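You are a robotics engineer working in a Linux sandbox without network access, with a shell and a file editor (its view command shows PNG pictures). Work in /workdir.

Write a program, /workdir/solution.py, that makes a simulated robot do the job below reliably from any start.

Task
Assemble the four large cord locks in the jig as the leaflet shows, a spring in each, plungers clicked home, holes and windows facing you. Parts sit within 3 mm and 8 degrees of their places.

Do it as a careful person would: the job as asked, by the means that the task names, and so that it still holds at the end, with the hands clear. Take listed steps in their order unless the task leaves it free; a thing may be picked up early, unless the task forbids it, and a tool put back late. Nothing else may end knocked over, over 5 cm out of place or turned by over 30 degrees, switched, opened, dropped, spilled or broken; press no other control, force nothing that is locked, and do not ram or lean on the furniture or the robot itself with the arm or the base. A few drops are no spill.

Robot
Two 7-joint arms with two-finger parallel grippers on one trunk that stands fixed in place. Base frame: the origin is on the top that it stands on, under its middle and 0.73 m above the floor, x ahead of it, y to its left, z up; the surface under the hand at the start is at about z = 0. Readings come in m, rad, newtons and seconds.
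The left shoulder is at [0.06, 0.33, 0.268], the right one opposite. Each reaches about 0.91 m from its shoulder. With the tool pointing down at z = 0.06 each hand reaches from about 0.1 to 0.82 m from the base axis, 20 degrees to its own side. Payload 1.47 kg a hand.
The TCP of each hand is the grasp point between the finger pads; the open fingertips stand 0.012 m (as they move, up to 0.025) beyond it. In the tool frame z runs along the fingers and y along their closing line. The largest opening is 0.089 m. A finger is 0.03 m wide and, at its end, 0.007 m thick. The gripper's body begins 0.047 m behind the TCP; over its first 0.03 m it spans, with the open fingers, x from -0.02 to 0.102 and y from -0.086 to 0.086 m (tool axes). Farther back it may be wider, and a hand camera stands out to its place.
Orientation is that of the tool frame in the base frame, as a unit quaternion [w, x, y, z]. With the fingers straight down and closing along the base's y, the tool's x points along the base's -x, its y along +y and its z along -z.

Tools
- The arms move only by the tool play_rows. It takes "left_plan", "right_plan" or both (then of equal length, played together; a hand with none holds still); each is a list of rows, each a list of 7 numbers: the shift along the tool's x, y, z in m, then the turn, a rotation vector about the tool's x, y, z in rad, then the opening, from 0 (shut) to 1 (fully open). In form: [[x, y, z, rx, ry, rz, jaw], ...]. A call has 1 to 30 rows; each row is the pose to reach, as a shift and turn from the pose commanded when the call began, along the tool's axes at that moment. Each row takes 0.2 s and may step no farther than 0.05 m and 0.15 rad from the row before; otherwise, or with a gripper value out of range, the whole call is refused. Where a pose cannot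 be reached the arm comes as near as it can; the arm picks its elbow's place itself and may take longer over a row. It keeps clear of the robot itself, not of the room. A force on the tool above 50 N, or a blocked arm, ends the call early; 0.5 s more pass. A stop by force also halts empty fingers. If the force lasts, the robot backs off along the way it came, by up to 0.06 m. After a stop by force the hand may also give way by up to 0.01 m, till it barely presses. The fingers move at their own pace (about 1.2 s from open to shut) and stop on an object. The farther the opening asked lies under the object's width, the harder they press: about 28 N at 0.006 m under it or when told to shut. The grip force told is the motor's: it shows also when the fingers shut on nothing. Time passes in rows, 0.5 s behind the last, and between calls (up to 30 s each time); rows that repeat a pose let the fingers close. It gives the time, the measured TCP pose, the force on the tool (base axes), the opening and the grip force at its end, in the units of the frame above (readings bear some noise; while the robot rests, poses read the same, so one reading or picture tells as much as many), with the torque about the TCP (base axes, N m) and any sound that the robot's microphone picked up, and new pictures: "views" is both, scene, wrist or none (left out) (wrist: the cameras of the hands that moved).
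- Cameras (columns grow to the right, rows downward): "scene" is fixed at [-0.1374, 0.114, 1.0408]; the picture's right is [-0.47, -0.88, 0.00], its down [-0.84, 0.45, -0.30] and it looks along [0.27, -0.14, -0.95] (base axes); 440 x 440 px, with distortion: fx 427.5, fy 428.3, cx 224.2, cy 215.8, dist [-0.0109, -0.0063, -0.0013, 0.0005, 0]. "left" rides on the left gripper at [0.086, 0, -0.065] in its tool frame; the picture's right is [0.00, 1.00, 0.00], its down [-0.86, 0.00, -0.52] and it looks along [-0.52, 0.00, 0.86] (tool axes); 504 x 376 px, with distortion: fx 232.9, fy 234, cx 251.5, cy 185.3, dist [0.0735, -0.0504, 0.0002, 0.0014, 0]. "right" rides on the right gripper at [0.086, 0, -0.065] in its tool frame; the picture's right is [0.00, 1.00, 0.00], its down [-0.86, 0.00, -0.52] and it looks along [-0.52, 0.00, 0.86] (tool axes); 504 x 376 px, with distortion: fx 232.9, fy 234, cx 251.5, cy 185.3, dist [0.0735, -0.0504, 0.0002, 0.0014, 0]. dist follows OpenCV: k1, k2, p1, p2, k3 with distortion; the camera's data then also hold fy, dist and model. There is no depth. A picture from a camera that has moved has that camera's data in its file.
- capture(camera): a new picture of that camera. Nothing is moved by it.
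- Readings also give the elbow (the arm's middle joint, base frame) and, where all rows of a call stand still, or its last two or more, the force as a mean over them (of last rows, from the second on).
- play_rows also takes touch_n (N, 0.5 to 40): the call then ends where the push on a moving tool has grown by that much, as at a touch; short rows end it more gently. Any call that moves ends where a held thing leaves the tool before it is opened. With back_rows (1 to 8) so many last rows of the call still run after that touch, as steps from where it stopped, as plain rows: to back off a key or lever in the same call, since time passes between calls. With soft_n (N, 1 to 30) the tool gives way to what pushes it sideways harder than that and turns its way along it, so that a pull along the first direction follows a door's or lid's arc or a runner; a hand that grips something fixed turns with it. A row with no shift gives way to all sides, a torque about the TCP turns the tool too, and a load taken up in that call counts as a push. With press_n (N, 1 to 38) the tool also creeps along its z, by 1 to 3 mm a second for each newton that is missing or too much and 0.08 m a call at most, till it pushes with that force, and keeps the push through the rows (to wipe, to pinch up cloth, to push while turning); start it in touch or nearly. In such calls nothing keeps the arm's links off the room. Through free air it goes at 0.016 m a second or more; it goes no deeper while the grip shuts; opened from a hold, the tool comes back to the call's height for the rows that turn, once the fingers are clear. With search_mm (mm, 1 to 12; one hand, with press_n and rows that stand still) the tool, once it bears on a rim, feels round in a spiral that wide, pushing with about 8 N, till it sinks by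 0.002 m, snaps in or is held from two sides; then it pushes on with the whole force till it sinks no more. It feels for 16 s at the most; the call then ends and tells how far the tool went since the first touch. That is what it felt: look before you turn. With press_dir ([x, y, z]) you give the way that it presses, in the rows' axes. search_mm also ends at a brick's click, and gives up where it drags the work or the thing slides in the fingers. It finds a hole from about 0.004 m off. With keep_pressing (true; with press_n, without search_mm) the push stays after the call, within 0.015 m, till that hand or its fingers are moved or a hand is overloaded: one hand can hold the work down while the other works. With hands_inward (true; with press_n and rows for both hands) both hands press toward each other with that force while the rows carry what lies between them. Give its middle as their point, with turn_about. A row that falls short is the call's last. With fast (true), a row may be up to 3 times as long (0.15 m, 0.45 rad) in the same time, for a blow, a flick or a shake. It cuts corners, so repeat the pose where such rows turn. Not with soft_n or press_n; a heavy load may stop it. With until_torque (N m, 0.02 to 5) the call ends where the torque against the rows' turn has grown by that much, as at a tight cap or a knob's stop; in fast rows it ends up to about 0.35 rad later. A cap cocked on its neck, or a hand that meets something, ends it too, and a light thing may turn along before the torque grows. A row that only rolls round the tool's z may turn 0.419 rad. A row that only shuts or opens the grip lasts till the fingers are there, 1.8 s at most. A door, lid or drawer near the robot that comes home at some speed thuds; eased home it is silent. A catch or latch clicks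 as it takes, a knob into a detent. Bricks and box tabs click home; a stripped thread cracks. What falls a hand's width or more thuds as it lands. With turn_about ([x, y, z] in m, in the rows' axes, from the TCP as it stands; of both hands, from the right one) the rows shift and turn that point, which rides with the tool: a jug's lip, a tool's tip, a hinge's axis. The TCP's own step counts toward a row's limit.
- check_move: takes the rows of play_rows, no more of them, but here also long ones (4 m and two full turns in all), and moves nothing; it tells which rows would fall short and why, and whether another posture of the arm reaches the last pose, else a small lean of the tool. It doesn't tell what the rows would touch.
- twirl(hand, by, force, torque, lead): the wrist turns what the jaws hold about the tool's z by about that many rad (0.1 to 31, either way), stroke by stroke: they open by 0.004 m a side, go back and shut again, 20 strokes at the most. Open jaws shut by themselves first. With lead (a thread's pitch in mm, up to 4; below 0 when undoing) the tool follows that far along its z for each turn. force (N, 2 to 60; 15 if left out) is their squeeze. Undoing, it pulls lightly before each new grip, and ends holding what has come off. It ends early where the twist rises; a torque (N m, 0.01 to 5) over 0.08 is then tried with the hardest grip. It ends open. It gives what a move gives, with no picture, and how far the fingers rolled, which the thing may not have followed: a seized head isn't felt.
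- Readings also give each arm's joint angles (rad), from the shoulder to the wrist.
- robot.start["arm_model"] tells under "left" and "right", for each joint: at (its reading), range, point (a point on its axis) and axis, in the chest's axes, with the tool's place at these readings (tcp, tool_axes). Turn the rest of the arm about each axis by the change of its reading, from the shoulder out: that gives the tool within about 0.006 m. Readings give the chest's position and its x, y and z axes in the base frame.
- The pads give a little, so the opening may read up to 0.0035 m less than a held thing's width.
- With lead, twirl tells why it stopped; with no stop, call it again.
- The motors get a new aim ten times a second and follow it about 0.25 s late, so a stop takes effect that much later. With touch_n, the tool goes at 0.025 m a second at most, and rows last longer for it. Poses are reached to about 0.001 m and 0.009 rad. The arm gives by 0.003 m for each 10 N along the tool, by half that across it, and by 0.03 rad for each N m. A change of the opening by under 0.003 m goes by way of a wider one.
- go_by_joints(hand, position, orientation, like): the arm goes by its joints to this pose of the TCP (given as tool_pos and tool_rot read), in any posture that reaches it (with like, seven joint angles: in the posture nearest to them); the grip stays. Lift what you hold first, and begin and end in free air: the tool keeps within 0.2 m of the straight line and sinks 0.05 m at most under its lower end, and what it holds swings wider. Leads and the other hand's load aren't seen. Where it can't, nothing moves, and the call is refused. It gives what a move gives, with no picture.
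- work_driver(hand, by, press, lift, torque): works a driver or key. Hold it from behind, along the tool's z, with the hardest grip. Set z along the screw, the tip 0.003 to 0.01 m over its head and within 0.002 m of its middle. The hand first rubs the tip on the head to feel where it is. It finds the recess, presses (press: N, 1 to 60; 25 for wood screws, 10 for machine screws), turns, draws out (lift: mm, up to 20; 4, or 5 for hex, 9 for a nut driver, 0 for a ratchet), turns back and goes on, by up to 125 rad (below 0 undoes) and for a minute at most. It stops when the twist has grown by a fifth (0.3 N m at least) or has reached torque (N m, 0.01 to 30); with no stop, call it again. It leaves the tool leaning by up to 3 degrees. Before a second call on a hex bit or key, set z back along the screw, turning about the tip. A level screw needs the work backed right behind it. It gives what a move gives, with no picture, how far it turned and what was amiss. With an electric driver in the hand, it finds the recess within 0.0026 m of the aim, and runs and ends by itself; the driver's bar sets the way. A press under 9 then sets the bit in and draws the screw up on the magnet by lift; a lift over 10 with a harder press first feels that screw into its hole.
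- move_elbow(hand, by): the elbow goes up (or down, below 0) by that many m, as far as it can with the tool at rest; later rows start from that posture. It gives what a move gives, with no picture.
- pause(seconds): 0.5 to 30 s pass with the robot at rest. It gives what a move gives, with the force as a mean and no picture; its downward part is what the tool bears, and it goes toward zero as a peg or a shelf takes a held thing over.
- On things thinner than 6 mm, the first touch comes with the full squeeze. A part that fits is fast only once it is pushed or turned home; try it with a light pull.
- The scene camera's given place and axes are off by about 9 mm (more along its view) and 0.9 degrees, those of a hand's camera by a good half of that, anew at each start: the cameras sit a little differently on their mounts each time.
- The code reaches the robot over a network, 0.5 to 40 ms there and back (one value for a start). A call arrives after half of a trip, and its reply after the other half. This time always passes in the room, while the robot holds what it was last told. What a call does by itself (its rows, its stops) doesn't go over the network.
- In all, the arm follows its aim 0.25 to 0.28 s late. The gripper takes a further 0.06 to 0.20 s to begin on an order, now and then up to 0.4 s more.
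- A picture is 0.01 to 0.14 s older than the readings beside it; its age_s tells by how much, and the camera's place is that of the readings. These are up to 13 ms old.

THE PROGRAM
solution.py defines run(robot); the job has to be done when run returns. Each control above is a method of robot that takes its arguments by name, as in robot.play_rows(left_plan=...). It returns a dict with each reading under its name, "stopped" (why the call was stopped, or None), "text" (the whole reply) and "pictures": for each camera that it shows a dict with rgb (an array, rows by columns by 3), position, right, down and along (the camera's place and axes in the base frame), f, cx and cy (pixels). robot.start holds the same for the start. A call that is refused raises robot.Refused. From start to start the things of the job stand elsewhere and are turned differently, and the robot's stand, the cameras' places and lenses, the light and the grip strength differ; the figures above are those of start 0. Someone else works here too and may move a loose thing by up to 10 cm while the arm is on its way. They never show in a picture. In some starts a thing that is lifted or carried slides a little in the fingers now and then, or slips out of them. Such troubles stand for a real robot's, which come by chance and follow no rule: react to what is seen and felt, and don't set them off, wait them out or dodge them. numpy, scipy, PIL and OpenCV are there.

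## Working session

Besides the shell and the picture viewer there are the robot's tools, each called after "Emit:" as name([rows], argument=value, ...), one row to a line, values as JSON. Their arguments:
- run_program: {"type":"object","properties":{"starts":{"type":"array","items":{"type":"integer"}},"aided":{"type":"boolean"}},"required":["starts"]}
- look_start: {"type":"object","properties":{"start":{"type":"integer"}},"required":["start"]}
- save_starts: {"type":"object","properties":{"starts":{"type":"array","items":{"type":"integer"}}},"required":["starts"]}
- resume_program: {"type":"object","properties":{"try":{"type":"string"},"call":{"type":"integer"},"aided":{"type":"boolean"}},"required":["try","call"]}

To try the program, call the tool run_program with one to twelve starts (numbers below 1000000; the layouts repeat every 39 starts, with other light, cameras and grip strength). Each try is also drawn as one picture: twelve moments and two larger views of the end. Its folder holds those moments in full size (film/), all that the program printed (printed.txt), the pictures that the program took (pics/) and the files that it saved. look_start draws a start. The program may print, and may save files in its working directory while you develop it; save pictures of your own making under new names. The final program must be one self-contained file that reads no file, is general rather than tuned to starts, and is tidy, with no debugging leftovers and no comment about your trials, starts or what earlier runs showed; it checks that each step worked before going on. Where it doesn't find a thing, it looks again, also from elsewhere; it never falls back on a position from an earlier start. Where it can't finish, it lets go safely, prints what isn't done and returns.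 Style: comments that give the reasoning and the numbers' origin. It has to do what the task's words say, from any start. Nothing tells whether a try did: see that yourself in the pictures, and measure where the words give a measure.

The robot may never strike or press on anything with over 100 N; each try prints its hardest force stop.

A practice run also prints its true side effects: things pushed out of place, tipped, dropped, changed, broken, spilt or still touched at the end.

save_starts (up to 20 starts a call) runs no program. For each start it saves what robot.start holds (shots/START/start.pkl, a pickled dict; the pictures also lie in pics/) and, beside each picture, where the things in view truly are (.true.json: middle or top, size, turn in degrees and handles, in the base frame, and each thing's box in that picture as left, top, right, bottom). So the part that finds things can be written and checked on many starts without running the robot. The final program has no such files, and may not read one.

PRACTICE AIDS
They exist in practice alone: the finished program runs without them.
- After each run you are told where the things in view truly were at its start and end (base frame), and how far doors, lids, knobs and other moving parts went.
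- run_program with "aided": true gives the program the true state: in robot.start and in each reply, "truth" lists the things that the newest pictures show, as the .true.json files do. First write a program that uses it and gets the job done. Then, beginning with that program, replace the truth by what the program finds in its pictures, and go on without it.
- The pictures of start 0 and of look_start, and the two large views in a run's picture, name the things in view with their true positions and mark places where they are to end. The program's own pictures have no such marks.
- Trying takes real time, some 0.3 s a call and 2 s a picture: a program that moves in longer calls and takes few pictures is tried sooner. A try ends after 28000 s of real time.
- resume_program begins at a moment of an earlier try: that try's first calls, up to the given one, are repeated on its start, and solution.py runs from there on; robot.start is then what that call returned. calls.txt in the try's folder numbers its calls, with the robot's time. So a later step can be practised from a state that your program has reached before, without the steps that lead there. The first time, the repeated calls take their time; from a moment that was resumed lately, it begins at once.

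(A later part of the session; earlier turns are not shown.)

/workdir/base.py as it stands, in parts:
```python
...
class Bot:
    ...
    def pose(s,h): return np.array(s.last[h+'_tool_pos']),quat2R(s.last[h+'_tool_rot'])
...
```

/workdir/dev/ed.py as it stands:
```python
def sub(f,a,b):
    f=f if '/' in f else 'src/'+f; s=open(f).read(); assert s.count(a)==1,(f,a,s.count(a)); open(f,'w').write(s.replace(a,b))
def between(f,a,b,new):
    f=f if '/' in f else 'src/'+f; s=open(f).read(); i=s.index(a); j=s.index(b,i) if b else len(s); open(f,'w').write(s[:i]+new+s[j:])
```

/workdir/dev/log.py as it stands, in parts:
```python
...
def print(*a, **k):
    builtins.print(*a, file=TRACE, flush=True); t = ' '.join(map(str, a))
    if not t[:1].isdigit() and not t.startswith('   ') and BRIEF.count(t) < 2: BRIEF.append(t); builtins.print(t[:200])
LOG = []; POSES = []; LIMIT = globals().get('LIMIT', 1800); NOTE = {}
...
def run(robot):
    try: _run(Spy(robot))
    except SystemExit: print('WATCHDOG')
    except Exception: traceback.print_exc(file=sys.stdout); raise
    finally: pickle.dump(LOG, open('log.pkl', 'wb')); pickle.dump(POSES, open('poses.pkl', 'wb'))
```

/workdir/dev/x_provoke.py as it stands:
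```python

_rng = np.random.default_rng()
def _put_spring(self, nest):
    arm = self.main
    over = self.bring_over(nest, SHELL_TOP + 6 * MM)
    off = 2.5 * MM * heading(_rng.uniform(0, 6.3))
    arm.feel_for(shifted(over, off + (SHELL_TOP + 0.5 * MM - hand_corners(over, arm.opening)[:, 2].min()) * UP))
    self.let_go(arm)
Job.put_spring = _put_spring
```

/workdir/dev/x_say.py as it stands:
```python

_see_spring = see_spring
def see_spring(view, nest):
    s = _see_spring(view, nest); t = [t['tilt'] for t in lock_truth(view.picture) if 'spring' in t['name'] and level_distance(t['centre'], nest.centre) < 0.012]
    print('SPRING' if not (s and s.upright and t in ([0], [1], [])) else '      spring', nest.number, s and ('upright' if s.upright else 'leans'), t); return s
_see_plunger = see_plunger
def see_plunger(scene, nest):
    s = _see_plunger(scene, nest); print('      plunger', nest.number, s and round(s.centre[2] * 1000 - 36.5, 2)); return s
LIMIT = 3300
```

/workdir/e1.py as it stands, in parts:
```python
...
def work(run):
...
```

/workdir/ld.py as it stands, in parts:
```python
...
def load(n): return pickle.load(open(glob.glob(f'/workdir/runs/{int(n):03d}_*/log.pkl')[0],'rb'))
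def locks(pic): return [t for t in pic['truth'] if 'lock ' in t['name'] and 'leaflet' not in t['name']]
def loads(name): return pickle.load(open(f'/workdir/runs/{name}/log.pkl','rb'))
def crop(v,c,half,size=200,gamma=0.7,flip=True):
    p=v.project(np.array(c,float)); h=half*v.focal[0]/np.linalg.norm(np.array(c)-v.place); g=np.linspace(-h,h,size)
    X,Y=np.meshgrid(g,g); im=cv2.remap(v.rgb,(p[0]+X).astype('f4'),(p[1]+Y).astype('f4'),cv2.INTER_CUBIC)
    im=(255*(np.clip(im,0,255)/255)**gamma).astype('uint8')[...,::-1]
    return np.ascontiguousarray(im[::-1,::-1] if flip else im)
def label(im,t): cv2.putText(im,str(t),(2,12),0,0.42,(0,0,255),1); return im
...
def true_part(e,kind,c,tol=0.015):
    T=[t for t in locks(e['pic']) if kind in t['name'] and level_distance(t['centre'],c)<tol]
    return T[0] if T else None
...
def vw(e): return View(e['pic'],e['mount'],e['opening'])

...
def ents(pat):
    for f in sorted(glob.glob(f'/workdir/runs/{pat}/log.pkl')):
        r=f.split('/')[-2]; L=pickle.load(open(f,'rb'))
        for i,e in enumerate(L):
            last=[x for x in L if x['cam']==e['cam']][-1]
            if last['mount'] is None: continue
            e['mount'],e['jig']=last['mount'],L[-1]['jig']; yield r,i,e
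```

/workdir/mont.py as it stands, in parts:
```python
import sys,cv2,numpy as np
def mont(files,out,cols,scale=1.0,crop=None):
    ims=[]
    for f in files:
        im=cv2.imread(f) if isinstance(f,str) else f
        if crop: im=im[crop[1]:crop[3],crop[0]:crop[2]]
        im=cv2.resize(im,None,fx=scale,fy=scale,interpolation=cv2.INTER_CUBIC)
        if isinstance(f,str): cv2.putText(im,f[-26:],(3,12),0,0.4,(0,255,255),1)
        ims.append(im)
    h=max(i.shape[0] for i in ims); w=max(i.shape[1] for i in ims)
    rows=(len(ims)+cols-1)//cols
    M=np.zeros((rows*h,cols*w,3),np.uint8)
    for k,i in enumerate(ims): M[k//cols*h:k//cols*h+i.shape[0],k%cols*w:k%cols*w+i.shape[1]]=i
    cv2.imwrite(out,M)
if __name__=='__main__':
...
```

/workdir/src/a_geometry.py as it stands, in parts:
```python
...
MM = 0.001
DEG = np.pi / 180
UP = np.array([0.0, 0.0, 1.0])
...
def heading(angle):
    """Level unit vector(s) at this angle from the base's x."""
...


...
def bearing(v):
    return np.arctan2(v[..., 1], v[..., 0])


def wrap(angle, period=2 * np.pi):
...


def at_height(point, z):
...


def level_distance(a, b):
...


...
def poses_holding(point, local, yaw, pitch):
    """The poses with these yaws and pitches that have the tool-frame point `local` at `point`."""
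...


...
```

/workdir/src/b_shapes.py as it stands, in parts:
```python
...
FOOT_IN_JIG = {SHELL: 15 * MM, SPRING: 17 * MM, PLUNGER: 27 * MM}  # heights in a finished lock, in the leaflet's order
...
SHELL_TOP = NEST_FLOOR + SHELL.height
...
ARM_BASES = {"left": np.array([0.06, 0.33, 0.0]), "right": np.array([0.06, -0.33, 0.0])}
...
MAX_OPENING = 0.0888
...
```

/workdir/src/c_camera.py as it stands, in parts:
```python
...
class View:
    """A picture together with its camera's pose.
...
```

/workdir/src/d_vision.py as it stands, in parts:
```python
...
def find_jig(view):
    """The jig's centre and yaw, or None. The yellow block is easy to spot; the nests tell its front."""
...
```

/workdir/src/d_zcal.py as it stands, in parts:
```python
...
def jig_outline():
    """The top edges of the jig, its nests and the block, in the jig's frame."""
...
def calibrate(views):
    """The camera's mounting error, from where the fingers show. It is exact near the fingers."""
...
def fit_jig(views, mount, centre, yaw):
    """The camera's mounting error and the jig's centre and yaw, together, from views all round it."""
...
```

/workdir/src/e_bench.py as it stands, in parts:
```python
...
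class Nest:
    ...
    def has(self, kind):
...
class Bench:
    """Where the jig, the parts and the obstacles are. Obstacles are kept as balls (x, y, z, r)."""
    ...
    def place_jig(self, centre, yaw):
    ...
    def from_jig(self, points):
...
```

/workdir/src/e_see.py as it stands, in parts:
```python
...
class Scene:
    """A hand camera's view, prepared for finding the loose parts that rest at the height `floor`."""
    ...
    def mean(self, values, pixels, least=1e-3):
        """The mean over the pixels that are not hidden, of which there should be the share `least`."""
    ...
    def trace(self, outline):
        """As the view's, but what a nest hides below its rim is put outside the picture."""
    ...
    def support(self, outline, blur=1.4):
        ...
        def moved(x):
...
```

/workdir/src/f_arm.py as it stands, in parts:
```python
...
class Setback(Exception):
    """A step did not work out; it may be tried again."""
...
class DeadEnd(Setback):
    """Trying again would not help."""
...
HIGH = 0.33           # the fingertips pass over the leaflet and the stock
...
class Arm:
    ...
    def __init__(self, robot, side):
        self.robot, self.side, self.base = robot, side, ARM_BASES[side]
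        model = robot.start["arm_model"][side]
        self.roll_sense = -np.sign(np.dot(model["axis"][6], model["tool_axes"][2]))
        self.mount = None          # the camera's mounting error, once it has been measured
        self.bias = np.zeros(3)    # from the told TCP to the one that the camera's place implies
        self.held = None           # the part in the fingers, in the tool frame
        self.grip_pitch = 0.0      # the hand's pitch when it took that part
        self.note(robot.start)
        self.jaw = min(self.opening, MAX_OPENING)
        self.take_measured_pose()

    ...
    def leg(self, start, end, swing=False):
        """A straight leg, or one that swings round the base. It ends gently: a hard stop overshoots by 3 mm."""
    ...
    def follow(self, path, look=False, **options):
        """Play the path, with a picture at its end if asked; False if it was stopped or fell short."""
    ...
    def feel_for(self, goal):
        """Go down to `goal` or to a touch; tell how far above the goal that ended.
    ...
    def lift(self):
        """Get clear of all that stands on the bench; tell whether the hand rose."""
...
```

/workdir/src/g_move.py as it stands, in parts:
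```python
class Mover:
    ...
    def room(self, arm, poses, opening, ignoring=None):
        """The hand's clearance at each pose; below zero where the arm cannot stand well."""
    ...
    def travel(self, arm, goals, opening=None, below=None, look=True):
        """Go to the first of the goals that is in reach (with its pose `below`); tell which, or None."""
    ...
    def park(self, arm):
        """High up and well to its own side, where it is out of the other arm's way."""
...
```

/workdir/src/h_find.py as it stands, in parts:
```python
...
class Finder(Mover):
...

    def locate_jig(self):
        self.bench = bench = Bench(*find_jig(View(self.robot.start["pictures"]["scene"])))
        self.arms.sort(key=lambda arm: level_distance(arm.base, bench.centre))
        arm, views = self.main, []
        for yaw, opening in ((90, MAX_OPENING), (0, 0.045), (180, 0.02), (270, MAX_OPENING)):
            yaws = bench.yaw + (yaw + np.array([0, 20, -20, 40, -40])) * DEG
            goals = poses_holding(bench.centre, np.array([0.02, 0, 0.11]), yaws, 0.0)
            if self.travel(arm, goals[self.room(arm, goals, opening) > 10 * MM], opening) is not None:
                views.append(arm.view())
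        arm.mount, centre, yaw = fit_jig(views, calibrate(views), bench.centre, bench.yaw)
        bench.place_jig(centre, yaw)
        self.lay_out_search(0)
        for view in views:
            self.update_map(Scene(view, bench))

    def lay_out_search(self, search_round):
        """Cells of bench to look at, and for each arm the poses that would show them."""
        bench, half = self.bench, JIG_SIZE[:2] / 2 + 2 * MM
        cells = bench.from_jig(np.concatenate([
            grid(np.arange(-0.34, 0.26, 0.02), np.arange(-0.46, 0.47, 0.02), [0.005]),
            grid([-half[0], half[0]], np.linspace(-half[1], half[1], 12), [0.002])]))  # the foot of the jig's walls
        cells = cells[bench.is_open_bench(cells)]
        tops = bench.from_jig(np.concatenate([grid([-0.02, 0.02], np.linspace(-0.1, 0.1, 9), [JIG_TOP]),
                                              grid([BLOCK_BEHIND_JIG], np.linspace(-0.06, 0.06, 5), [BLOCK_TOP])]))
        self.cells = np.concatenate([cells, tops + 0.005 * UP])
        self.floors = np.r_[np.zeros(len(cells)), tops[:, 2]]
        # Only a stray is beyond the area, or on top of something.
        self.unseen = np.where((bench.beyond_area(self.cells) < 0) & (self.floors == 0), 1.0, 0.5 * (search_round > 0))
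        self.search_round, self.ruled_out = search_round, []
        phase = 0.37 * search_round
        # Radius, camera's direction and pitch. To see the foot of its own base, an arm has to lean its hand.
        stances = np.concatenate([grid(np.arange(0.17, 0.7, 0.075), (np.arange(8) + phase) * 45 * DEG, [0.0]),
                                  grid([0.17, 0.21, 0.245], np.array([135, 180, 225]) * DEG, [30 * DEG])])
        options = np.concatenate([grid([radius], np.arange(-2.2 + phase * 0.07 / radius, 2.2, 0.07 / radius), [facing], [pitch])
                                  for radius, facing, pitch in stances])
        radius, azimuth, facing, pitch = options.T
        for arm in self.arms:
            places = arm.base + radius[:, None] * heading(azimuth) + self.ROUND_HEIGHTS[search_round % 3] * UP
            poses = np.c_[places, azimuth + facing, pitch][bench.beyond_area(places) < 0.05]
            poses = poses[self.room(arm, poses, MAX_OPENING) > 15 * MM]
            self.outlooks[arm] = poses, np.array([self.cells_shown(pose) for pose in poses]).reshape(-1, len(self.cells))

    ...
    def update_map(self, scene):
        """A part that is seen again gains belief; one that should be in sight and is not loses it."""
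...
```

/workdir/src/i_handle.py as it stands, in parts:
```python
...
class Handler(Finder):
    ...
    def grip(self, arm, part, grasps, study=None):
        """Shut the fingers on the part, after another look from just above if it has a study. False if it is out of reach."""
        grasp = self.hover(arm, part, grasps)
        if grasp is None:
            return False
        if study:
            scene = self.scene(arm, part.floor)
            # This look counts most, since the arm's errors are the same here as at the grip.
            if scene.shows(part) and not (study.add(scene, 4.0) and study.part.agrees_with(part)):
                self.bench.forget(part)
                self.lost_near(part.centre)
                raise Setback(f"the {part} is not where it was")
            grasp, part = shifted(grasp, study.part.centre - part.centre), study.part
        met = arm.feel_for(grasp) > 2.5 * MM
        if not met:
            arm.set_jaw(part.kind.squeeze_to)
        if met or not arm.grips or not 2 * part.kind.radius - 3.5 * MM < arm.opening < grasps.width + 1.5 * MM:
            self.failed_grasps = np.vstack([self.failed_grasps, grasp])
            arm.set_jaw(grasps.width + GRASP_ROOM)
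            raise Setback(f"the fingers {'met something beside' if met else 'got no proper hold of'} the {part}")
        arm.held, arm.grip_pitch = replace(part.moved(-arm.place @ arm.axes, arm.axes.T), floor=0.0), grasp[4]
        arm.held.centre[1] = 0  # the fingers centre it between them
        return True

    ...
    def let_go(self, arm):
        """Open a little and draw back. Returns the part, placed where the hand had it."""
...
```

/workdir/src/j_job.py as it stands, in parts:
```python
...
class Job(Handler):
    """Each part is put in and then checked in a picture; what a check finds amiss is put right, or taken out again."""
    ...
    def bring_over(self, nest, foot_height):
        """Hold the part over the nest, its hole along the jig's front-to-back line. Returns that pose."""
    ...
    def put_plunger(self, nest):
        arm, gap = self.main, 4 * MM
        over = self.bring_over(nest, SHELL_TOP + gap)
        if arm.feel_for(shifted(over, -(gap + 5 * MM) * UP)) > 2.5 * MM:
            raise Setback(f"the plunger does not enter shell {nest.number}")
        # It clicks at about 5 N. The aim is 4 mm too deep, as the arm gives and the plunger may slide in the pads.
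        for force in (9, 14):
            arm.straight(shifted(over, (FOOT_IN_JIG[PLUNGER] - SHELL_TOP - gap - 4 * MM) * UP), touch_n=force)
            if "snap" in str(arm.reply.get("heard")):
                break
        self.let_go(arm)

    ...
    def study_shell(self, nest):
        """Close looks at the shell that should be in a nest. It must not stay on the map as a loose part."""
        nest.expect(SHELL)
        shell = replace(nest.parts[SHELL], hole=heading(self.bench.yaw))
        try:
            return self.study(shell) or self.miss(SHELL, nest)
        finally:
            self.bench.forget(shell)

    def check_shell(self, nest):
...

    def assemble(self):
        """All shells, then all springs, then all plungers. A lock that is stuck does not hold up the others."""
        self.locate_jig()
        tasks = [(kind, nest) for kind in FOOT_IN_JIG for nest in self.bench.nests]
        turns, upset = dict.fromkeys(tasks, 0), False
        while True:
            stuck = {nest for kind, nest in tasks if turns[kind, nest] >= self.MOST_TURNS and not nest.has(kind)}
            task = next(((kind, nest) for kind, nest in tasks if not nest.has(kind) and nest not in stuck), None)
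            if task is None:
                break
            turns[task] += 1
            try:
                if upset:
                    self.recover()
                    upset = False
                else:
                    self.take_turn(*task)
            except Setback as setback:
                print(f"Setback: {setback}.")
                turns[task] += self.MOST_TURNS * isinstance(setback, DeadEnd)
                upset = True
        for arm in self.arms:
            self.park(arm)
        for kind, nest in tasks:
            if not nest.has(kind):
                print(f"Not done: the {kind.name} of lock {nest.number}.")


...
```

```bash
cd /workdir
cat > g6.py <<'E'
from ld import *
ims=[]
for r,i,e in ents('023_*'):
    if e['note'].get('what') in('resting','home') and e['tag'].endswith('_looks'):
        v=vw(e); b=Bench(*e['jig']); n=b.nests[e['nest']-1]; t=true_part(e,'plunger',n.centre)
        if e['note']['what']=='resting': ims.append(label(crop(v,at_height(n.centre,0.036),0.014,240),f"{r[-2:]} #{i} y{wrap(t['yaw']-90,180):.0f} dir{bearing(n.centre-v.place)/DEG:.0f} d{np.linalg.norm(v.place-t['centre'])*1000:.0f}"))
while len(ims)%5: ims.append(ims[0]*0)
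cv2.imwrite('v/a.png',np.vstack([np.hstack(ims[i:i+5]) for i in range(0,len(ims),5)]))
E
python g6.py; grep -n "resting" -B12 runs/023_start46/trace.txt | grep -E "feel_for|#" | head -12 | cut -c1-230
```

```text
328-     #75 shell [0.315, 0.444, 0.026] y-90 t0; spring [0.315, 0.444, 0.024] y77 t0; plunger [0.315, 0.444, 0.038] y78 t0 
330-     #76 shell [0.315, 0.444, 0.026] y-90 t0; plunger [0.315, 0.444, 0.038] y78 t0 
332-     #77 shell [0.315, 0.444, 0.026] y-90 t0; plunger [0.315, 0.444, 0.038] y78 t0 
334-     #78 shell [0.315, 0.444, 0.026] y-90 t0; spring [0.315, 0.444, 0.024] y77 t0; plunger [0.315, 0.444, 0.038] y78 t0 
336-     #79 shell [0.315, 0.444, 0.026] y-90 t0; plunger [0.315, 0.444, 0.038] y78 t0 
338-     #80 shell [0.315, 0.444, 0.026] y-90 t0; plunger [0.315, 0.444, 0.038] y78 t0 
403-     #99 spring [0.315, 0.395, 0.024] y25 t0; shell [0.315, 0.394, 0.026] y-90 t0; plunger [0.315, 0.395, 0.038] y-80 t0 
405-     #100 spring [0.315, 0.395, 0.024] y25 t0; shell [0.315, 0.394, 0.026] y-90 t0; plunger [0.315, 0.395, 0.038] y-80 t0 
407-     #101 spring [0.315, 0.395, 0.024] y25 t0; shell [0.315, 0.394, 0.026] y-90 t0; plunger [0.315, 0.395, 0.038] y-80 t0 
409-     #102 spring [0.315, 0.395, 0.024] y25 t0; shell [0.315, 0.394, 0.026] y-90 t0; plunger [0.315, 0.395, 0.038] y-80 t0 
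411-     #103 spring [0.315, 0.395, 0.024] y25 t0; shell [0.315, 0.394, 0.026] y-90 t0; plunger [0.315, 0.395, 0.038] y-80 t0 
413-     #104 spring [0.315, 0.395, 0.024] y25 t0; shell [0.315, 0.394, 0.026] y-90 t0; plunger [0.315, 0.395, 0.038] y-80 t0 
```

View /workdir/v/a.png

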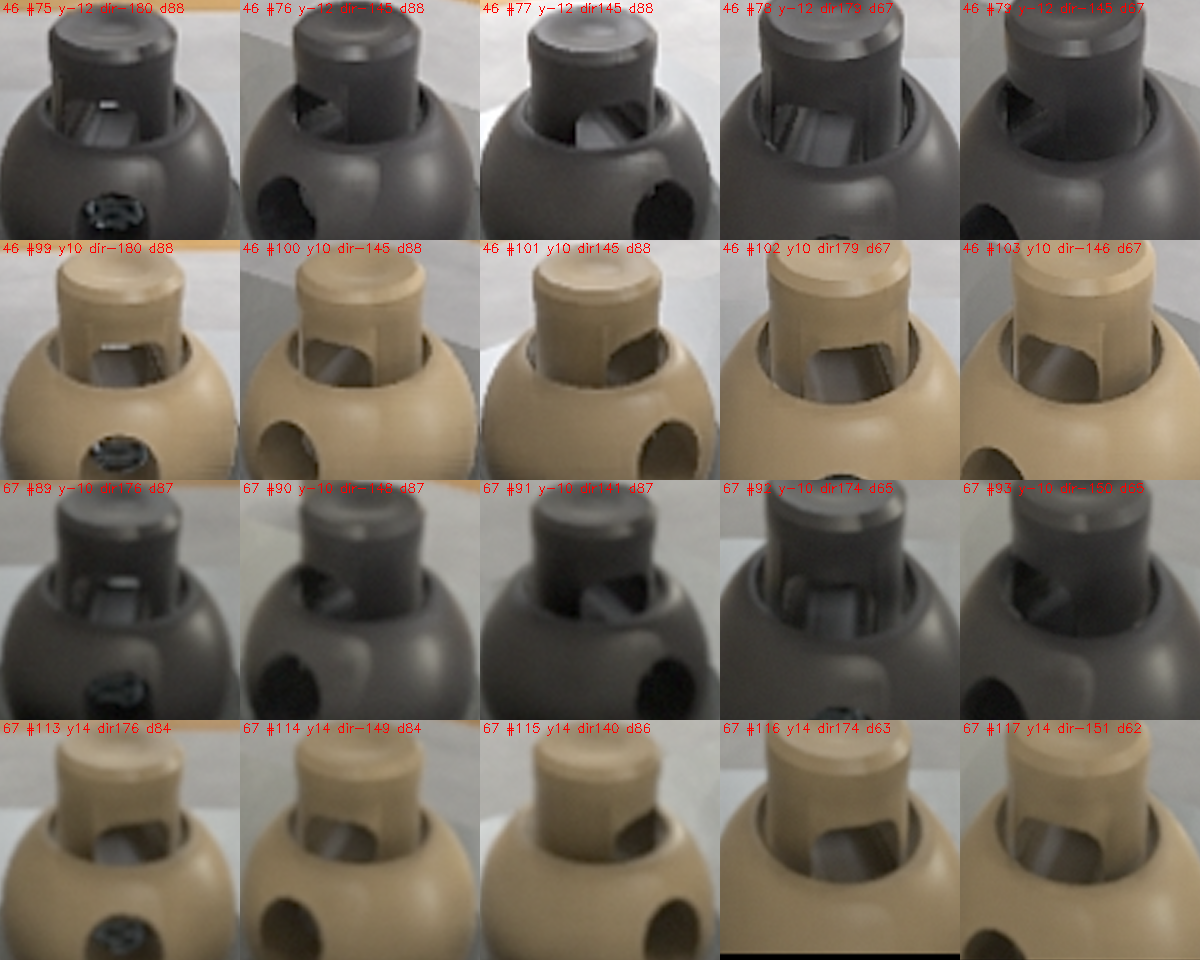

